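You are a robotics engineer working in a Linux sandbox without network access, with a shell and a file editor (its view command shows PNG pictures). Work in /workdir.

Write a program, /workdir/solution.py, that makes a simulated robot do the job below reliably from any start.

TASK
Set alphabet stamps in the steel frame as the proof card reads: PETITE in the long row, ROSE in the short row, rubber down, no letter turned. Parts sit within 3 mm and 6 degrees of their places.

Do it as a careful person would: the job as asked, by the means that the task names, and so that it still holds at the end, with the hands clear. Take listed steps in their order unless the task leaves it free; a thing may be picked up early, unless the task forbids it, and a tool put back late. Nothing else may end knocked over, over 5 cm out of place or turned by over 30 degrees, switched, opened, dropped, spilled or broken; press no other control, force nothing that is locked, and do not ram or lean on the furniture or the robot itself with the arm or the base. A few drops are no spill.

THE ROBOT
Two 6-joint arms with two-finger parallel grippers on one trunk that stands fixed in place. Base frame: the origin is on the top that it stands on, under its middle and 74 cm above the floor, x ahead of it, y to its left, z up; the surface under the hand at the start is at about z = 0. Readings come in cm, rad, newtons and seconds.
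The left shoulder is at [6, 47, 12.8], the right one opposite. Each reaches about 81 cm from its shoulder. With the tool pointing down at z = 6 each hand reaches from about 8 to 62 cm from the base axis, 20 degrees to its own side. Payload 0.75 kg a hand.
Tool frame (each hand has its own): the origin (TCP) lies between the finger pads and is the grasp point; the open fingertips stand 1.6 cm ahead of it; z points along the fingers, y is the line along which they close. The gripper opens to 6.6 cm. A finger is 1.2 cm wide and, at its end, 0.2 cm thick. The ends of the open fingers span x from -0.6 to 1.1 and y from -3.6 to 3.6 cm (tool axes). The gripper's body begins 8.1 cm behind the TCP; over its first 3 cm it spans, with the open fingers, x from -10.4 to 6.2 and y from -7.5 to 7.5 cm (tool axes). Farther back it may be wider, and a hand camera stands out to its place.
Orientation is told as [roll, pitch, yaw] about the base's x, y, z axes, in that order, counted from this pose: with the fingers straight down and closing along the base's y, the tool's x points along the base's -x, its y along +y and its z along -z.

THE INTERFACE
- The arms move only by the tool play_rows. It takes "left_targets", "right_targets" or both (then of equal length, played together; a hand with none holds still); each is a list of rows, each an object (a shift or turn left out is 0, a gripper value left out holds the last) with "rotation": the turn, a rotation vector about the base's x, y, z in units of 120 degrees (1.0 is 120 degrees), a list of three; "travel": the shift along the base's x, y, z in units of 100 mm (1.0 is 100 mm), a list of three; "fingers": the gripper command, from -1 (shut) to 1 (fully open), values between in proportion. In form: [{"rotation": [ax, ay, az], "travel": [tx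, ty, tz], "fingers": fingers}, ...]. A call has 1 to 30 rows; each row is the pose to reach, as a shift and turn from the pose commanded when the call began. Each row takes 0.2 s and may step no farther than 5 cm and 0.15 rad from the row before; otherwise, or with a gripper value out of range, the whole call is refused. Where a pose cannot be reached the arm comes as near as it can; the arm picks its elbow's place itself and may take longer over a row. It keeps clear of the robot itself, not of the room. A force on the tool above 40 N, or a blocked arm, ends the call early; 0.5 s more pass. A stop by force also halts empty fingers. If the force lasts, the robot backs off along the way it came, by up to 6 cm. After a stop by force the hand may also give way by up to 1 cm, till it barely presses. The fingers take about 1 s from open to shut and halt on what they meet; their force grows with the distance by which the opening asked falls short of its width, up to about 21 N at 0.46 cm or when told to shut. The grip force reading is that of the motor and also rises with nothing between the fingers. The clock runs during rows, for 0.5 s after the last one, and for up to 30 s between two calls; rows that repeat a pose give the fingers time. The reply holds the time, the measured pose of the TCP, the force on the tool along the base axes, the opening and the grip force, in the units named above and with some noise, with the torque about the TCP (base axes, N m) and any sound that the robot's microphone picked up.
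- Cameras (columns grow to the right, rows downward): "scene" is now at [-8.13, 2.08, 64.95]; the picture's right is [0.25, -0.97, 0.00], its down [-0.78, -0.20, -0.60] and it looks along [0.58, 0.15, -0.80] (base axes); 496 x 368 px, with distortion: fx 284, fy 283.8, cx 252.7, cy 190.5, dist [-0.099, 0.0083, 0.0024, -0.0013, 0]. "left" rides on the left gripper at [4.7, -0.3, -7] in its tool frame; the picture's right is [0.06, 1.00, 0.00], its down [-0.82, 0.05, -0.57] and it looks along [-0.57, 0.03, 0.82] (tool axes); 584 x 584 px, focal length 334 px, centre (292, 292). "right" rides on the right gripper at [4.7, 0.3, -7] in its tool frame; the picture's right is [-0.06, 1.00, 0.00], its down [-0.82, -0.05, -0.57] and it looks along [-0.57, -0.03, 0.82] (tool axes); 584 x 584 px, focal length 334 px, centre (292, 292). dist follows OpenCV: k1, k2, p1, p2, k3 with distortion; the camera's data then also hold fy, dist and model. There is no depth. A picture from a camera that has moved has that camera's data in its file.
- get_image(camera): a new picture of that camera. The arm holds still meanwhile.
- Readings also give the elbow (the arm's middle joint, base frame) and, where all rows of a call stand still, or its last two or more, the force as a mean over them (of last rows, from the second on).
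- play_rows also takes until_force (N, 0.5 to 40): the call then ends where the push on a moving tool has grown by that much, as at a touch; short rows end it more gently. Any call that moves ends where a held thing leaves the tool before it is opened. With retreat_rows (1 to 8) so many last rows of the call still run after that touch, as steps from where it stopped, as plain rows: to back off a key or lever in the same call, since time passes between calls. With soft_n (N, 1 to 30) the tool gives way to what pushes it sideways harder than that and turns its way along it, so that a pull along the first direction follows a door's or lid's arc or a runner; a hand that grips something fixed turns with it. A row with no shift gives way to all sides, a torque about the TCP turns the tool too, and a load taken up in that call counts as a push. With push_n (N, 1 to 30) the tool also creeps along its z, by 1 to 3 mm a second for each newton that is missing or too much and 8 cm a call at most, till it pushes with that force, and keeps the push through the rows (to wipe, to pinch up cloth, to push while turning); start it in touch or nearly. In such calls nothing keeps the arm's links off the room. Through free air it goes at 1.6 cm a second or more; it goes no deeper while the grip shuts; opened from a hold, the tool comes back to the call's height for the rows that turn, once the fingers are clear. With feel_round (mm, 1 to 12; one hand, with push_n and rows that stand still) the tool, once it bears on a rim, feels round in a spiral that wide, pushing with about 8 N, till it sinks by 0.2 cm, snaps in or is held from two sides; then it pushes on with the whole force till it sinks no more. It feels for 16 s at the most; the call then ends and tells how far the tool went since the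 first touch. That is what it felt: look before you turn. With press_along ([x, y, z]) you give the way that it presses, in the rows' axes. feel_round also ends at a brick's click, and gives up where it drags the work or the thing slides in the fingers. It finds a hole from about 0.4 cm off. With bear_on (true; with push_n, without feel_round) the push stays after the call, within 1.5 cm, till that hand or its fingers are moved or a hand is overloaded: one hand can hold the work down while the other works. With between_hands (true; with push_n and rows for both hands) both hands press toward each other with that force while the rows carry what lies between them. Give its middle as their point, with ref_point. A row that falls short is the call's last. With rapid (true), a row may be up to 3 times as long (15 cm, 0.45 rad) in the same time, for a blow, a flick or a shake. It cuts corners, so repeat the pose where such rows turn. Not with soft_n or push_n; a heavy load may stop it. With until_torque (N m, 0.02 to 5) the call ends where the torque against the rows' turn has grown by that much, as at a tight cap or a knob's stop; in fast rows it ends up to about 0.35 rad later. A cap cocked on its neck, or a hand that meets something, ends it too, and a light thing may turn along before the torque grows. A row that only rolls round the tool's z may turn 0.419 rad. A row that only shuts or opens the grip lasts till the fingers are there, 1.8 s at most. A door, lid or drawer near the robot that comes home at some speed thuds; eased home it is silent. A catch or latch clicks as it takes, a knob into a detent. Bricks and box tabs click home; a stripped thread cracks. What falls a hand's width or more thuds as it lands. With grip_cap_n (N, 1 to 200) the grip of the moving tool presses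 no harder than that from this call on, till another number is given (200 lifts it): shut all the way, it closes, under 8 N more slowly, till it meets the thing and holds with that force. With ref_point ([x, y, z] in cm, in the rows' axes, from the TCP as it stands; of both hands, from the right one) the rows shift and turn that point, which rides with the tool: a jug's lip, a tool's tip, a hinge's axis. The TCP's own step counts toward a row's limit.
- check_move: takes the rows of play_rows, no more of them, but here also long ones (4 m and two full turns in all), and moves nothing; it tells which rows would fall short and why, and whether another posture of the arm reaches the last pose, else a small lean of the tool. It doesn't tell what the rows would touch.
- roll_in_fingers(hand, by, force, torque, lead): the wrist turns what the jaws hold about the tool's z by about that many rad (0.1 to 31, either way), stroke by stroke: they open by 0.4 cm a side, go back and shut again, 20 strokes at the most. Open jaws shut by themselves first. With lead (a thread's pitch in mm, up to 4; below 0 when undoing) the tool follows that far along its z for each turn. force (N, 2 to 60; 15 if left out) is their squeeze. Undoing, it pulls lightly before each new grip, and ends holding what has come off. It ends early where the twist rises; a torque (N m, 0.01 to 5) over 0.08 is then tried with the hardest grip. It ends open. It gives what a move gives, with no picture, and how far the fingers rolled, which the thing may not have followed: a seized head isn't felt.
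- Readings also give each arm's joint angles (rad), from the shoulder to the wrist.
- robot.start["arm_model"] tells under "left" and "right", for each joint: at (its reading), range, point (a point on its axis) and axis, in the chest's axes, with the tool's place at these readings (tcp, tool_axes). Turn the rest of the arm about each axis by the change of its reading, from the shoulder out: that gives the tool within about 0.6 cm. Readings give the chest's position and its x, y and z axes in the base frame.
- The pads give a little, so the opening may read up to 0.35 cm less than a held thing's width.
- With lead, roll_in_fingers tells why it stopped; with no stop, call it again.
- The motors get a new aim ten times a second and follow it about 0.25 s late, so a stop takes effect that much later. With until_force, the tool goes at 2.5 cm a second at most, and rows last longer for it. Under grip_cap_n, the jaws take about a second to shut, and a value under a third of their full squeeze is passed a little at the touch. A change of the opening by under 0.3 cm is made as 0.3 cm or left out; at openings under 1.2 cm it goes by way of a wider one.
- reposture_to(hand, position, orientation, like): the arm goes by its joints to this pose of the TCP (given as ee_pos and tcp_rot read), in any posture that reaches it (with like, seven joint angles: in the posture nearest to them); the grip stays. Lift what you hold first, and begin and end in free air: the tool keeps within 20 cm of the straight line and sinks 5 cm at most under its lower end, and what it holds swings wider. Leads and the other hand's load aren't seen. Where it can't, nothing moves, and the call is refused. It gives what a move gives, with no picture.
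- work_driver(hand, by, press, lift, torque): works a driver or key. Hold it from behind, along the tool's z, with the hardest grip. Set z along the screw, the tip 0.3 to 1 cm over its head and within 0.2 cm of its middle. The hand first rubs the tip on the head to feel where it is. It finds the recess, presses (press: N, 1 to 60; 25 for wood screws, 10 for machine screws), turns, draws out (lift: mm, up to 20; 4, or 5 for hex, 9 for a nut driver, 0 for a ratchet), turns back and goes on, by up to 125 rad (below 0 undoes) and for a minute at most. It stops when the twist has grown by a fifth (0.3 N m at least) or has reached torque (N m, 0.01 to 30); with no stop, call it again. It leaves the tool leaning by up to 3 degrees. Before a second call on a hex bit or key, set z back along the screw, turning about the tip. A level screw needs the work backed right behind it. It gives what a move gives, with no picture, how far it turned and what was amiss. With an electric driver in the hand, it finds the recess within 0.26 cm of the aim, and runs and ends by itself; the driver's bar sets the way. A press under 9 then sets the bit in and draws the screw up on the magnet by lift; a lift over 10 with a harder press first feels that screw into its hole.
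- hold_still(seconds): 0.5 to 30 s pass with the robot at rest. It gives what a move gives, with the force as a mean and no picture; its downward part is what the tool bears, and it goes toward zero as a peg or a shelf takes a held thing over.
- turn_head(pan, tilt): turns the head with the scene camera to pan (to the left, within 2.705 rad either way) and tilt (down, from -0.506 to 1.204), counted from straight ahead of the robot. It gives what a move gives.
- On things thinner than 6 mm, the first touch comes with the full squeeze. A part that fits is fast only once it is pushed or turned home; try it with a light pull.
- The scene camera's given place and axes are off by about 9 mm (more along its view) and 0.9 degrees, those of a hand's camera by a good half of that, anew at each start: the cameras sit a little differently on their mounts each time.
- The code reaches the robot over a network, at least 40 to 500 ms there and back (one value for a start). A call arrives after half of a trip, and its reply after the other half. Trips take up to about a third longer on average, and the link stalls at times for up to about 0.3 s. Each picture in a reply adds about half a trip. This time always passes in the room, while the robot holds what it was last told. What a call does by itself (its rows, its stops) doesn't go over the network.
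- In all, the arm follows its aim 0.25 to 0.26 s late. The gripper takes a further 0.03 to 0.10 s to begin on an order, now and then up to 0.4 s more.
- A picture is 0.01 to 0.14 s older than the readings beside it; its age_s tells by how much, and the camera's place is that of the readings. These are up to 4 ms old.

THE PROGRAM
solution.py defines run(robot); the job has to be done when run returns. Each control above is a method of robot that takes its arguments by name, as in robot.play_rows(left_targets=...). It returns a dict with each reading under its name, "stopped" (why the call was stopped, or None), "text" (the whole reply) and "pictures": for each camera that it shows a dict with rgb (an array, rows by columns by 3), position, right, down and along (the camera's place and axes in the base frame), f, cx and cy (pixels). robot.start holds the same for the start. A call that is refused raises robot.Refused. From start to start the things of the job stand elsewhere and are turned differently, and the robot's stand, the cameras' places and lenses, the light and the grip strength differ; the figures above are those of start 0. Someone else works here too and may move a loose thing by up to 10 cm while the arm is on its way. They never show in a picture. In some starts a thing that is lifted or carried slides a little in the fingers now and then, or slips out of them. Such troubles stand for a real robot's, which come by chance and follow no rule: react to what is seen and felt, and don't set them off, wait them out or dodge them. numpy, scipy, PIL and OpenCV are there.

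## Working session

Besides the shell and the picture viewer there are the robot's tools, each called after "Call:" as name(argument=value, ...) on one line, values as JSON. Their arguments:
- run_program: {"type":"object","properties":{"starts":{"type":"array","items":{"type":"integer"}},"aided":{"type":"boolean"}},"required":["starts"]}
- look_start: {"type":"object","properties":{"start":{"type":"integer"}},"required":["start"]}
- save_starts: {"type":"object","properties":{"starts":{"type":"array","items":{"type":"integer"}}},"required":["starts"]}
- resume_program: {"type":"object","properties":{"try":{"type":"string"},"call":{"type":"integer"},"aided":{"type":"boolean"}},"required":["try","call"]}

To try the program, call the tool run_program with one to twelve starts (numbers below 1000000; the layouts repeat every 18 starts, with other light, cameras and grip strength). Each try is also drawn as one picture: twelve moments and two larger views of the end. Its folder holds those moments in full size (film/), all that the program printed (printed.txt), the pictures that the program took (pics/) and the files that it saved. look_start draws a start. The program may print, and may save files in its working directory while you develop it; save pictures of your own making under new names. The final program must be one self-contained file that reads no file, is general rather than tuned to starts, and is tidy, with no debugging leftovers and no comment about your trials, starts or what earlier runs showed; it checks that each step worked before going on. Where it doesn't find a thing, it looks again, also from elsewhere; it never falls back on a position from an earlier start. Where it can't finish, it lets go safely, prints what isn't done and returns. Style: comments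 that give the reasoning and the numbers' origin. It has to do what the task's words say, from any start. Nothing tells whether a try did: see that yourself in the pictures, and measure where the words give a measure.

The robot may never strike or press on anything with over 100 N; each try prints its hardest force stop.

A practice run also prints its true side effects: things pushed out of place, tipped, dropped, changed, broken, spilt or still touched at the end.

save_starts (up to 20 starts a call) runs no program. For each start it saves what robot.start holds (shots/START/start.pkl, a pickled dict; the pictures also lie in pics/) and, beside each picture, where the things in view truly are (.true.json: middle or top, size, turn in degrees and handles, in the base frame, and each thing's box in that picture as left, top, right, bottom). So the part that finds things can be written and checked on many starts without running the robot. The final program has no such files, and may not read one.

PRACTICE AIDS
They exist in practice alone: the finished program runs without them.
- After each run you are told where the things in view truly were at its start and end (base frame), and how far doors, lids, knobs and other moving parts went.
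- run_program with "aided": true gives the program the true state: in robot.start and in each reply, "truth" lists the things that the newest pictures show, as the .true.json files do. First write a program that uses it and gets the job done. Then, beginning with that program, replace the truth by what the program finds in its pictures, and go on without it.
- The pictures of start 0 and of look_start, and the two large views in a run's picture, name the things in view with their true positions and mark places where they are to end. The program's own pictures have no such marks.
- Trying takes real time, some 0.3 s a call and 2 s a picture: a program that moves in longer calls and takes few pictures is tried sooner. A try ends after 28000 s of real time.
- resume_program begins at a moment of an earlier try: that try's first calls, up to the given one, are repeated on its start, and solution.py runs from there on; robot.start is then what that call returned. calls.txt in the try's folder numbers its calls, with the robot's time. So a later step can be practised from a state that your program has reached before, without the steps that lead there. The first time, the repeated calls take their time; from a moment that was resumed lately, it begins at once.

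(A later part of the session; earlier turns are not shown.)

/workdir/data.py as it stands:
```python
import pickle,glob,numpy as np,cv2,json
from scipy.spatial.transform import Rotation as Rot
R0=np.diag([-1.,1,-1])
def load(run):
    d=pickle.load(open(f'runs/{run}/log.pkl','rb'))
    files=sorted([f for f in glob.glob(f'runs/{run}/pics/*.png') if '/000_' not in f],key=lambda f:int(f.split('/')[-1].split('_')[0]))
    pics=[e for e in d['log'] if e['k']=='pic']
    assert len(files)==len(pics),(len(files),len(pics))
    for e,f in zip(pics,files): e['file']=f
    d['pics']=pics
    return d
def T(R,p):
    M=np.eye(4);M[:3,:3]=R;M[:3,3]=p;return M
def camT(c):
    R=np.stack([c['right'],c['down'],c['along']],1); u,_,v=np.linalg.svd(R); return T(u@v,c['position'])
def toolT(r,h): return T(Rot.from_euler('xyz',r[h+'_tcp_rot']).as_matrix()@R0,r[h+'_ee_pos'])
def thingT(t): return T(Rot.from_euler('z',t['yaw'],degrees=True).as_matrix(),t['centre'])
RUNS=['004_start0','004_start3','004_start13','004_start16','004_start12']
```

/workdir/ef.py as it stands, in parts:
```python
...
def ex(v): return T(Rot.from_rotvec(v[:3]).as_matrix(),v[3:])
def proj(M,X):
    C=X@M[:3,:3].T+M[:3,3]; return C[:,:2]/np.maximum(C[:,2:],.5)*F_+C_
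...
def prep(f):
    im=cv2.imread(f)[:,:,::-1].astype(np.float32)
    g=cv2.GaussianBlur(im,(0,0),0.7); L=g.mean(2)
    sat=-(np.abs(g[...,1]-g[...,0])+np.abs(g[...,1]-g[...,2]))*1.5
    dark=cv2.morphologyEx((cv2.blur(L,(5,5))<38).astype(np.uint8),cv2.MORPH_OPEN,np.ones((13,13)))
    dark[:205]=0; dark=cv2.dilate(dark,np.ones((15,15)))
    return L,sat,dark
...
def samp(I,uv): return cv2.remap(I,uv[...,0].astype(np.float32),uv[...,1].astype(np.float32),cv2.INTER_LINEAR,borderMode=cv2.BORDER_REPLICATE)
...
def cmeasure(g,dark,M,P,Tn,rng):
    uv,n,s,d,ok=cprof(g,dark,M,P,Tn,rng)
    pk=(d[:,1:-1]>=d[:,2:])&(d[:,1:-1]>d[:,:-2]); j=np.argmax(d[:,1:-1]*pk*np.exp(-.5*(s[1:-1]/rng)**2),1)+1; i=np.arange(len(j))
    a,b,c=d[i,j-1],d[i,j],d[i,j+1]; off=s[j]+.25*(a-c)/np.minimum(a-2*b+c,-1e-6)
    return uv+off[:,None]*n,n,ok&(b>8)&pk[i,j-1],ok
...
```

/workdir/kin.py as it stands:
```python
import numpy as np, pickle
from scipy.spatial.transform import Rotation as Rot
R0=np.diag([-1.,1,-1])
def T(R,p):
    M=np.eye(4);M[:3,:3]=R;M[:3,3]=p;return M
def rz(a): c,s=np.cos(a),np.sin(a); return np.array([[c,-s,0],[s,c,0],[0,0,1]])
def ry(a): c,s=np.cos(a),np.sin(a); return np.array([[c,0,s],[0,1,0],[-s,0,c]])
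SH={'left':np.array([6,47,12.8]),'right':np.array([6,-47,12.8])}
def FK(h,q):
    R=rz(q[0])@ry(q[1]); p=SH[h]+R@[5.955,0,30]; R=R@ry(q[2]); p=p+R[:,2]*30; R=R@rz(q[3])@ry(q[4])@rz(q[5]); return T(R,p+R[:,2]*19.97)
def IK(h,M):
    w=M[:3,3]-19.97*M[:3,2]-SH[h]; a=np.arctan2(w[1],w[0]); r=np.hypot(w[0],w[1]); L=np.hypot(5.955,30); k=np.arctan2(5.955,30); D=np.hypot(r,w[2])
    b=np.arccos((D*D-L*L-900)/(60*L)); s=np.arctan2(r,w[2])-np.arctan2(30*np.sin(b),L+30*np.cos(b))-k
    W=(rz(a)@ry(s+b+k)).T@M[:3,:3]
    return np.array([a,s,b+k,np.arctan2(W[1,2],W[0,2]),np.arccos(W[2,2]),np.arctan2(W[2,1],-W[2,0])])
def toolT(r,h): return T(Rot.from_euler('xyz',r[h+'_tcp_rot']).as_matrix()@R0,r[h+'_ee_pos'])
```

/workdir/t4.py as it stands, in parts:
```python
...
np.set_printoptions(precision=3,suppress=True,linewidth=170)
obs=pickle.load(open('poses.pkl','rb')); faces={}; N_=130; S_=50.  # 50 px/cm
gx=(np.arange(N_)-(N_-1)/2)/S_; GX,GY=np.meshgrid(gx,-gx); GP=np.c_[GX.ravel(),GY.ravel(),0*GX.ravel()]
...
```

View /workdir/v/a.png

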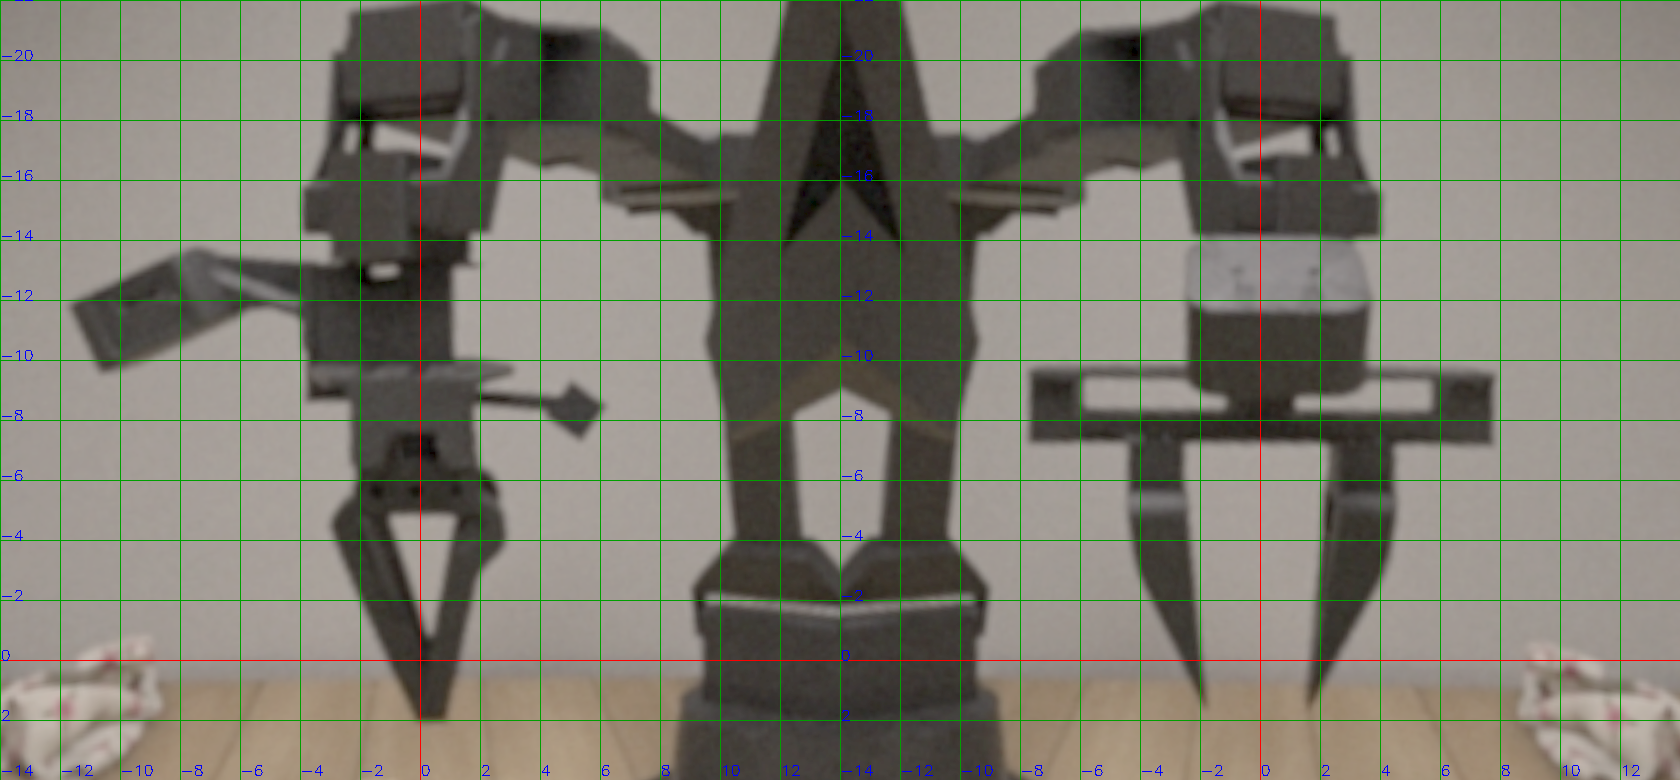

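```bash
cd /workdir
export OMP_NUM_THREADS=1 OPENBLAS_NUM_THREADS=1; cat > t9.py <<'E'
from ef import *
np.set_printoptions(precision=3,suppress=True,linewidth=170)
obs=[o for o in pickle.load(open('poses.pkl','rb')) if o['run']!='004_start0'][::2]
def card(g):
    w,y0,z0,y1,z1=g; c=np.array([[-w,y0,z0],[w,y0,z0],[w,y1,z1],[-w,y1,z1]]); u=np.linspace(.05,.95,20)[:,None]
    return np.vstack([c[i]+(c[(i+1)%4]-c[i])*u for i in range(4)]),np.repeat([(c[(i+1)%4]-c[i]) for i in range(4)],20,0)/15
for o in obs: o['g']=cv2.GaussianBlur(cv2.imread(o['e']['file']).astype(np.float32),(0,0),.7); o['d']=prep(o['e']['file'])[2]
g=np.array([11,-2,.8,3.9,12.4])
for rng in(25,20,15,10,6,4,3):
    H=np.eye(5);b=np.zeros(5);rr=[]
    for o in obs:
        t=[t for t in o['truth'] if 'card' in t['name']][0]; F=thingT(t);F[2,3]=.6; M=np.linalg.inv(o['C'])@F; P,Tn=card(g)
        q,n,ok,vis=cmeasure(o['g'],o['d'],M,P,Tn,rng); uv=proj(M,P); r=((q-uv)*n).sum(1); w=ok/(1+(r/rng*3)**2)
        G=np.stack([((proj(M,card(g+np.eye(5)[k]*1e-4)[0])-uv)*n).sum(1)*1e4 for k in range(5)],1); H+=G.T@(G*w[:,None]);b+=G.T@(w*r); rr+=list(abs(r[vis]))
    g=g+np.linalg.solve(H,b)
print('card',g,np.median(rr))
ms={'left':[],'right':[]}
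for run in RUNS:
    for e in load(run)['pics']:
        if e['h'] in ms: M=np.linalg.inv(toolT(e['r'],e['h']))@camT(e['cam']); ms[e['h']].append(np.r_[M[:3,3],Rot.from_matrix(M[:3,:3]).as_rotvec()])
    print(run,*[np.mean(ms[h][-15:],0) for h in ms])
for h in ms: m=np.mean(ms[h],0); print(h,m,Rot.from_rotvec(m[3:]).as_matrix().T.round(4).tolist())
# side faces of lying stamps, rectified
ims=[]
for o in pickle.load(open('poses.pkl','rb')):
    for t in o['truth']:
        if 'letter' in t['name'] and t['tilt'] and o['run']!='004_start0':
            M=np.linalg.inv(o['C'])@thingT(t); u=proj(M,np.zeros((1,3)))[0]
            if M[2,3]<19 and 100<u[0]<480 and 60<u[1]<200:
                a,b=np.meshgrid(np.arange(-1.6,1.6,.02),np.arange(-3,3,.02)); im=samp(cv2.imread(o['e']['file']),proj(M,np.c_[a.ravel(),-b.ravel(),0*a.ravel()+1.1]).reshape(*a.shape,2))
                a,b=b,-a; im2=samp(cv2.imread(o['e']['file']),proj(M,np.c_[a.ravel(),-b.ravel(),0*a.ravel()+1.1]).reshape(*a.shape,2)); ims.append(np.vstack([im,im2]))
cv2.imwrite('v/a.png',np.hstack(ims[:10]))
E
python3 t9.py
```

```text
card [11.015 -3.333  0.957  2.791 12.47 ] 0.2479440619232938
004_start0 [ 4.811 -0.296 -6.999 -0.489 -0.462  1.46 ] [ 4.776  0.248 -7.07  -0.469 -0.497  1.575]
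004_start3 [ 4.673 -0.232 -6.997 -0.491 -0.462  1.459] [ 4.721  0.298 -7.058 -0.469 -0.498  1.575]
004_start13 [ 4.669 -0.191 -7.002 -0.488 -0.46   1.461] [ 4.728  0.324 -7.094 -0.47  -0.498  1.575]
004_start16 [ 4.683 -0.366 -7.001 -0.49  -0.462  1.459] [ 4.688  0.283 -7.081 -0.468 -0.498  1.574]
004_start12 [ 4.692 -0.358 -6.996 -0.49  -0.461  1.461] [ 4.698  0.269 -7.067 -0.469 -0.498  1.576]
left [ 4.717 -0.284 -6.999 -0.49  -0.462  1.46 ] [[0.0594, 0.9982, 0.0001], [-0.8168, 0.0487, -0.5749], [-0.5739, 0.0341, 0.8182]]
right [ 4.715  0.283 -7.074 -0.469 -0.498  1.575] [[-0.0603, 0.9982, -0.0001], [-0.8167, -0.0494, -0.5749], [-0.5739, -0.0346, 0.8182]]
```

View /workdir/v/a.png

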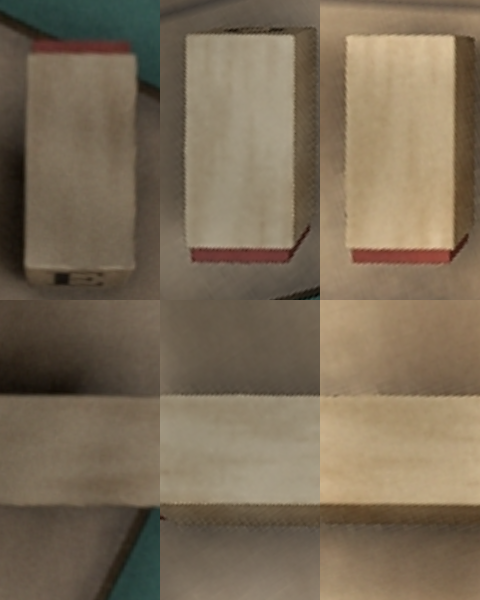

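```bash
cd /workdir
export OMP_NUM_THREADS=1 OPENBLAS_NUM_THREADS=1; cat > t10.py <<'E'
from ef import *
from kin import FK,IK,SH,rz,ry
np.set_printoptions(precision=2,suppress=True,linewidth=190)
obs=pickle.load(open('poses.pkl','rb'))
MO={'left':T(Rot.from_rotvec([-.49,-.462,1.46]).as_matrix(),[4.717,-.284,-7]),'right':T(Rot.from_rotvec([-.469,-.498,1.575]).as_matrix(),[4.715,.283,-7.074])}
def FK2(h,q,x):
    q=q+np.r_[x[:5],0]; q[1]+=x[16]*(np.sin(q[1]+.2)+.55*np.sin(q[1]+q[2])); q[2]+=x[17]*np.sin(q[1]+q[2]); q[0]*=1+x[20]; q[5]*=1+x[21]
    R=Rot.from_rotvec([x[14],x[15],0]).as_matrix()@rz(q[0])@ry(q[1]); p=SH[h]+x[11:14]+R@[5.955,0,30+x[18]]; R=R@ry(q[2]); p=p+R[:,2]*(30+x[19]); R=R@rz(q[3])@ry(q[4])@rz(q[5]); return T(R,p+R[:,2]*19.97)@ex(x[5:11])@MO[h]
sig=np.array([.03,.015,.02,.06,.04,.01,.01,.06,.5,.5,.6,.3,.3,.3,.005,.005,.01,.01,.2,.2,.005,.005])
for run in RUNS:
    h='left'; O=[o for o in obs if o['run']==run and o['h']==h]
    for o in O: o['q']=IK(h,camT(o['e']['cam'])@np.linalg.inv(MO[h]))
    for name,ex_ in(('none',[]),('base',[11,12,13]),('tilt',[14,15]),('flex',[16,17]),('all',list(range(11,22)))):
        fr=list(range(11))+ex_
        def res(y):
            x=np.zeros(22);x[fr]=y*sig[fr];R=[]
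            for o in O: C=FK2(h,o['q'],x);Ct=o['C']; R.append(np.r_[(C-Ct)[:3,3],Rot.from_matrix(C[:3,:3]@Ct[:3,:3].T).as_rotvec()*15])
            return np.r_[np.ravel(R),y*.03]
        s=least_squares(res,np.zeros(len(fr)),loss='soft_l1',f_scale=.05); print(run[4:],name,10*np.percentile(abs(s.fun[:-len(fr)].reshape(-1,6)),68,axis=0),s.x[11:])
E
python3 t10.py
```

```text
start0 none [2.55 1.34 0.64 0.4  0.36 0.12] []
start0 base [0.31 0.51 0.54 0.25 0.46 0.13] [-0.15 -1.9   0.51]
start0 tilt [2.13 1.01 0.7  0.36 0.21 0.07] [ 1.57 -0.09]
start0 flex [2.53 1.34 0.64 0.4  0.37 0.12] [-0.02 -0.04]
start0 all [0.16 0.14 0.14 0.1  0.13 0.08] [-0.03 -1.7   0.27  1.15 -0.93 -0.12  0.53 -0.3   0.23 -0.19 -0.03]
start3 none [1.09 1.24 1.08 0.29 0.25 0.13] []
start3 base [0.28 0.27 0.61 0.28 0.21 0.12] [-1.83 -0.52  0.32]
start3 tilt [0.75 1.2  0.44 0.3  0.16 0.11] [ 0.71 -1.98]
start3 flex [0.93 1.31 0.76 0.36 0.27 0.11] [ 0.94 -0.68]
start3 all [0.14 0.21 0.16 0.16 0.16 0.06] [-1.57 -0.38  0.5   0.74 -1.21  0.06  0.18  0.05  0.24  0.12  0.01]
start13 none [0.78 1.14 0.39 0.17 0.22 0.16] []
start13 base [0.25 0.22 0.3  0.17 0.17 0.15] [-1.09 -0.12  0.15]
start13 tilt [0.64 1.1  0.5  0.24 0.17 0.16] [-0.02 -0.59]
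start13 flex [0.57 1.07 0.32 0.26 0.2  0.15] [ 0.57 -0.13]
start13 all [0.23 0.21 0.27 0.13 0.16 0.13] [-1.07 -0.13 -0.4   0.09  0.17  0.09 -0.37  0.23 -0.28 -0.06 -0.05]
start16 none [0.42 0.57 0.86 0.21 0.13 0.1 ] []
start16 base [0.19 0.16 0.34 0.23 0.09 0.1 ] [-1.33  0.3  -0.13]
start16 tilt [0.31 0.66 0.55 0.2  0.11 0.07] [-0.49 -2.04]
start16 flex [0.39 0.54 0.34 0.23 0.25 0.1 ] [ 0.9  -0.41]
start16 all [0.17 0.13 0.15 0.09 0.07 0.06] [-1.03  0.26 -0.11 -0.09 -1.07  0.17 -0.26 -0.08 -0.    0.21  0.01]
start12 none [1.86 0.86 0.67 0.34 0.29 0.18] []
start12 base [0.3  0.32 0.42 0.29 0.24 0.13] [-0.35  1.62 -0.67]
start12 tilt [1.66 0.78 0.53 0.31 0.22 0.16] [-1.71 -0.97]
start12 flex [1.94 0.85 0.55 0.34 0.24 0.15] [ 0.4  -0.45]
start12 all [0.19 0.22 0.13 0.23 0.12 0.13] [-0.41  1.46 -0.41 -1.21 -0.34 -0.02 -0.38 -0.17 -0.1  -0.06 -0.02]
```

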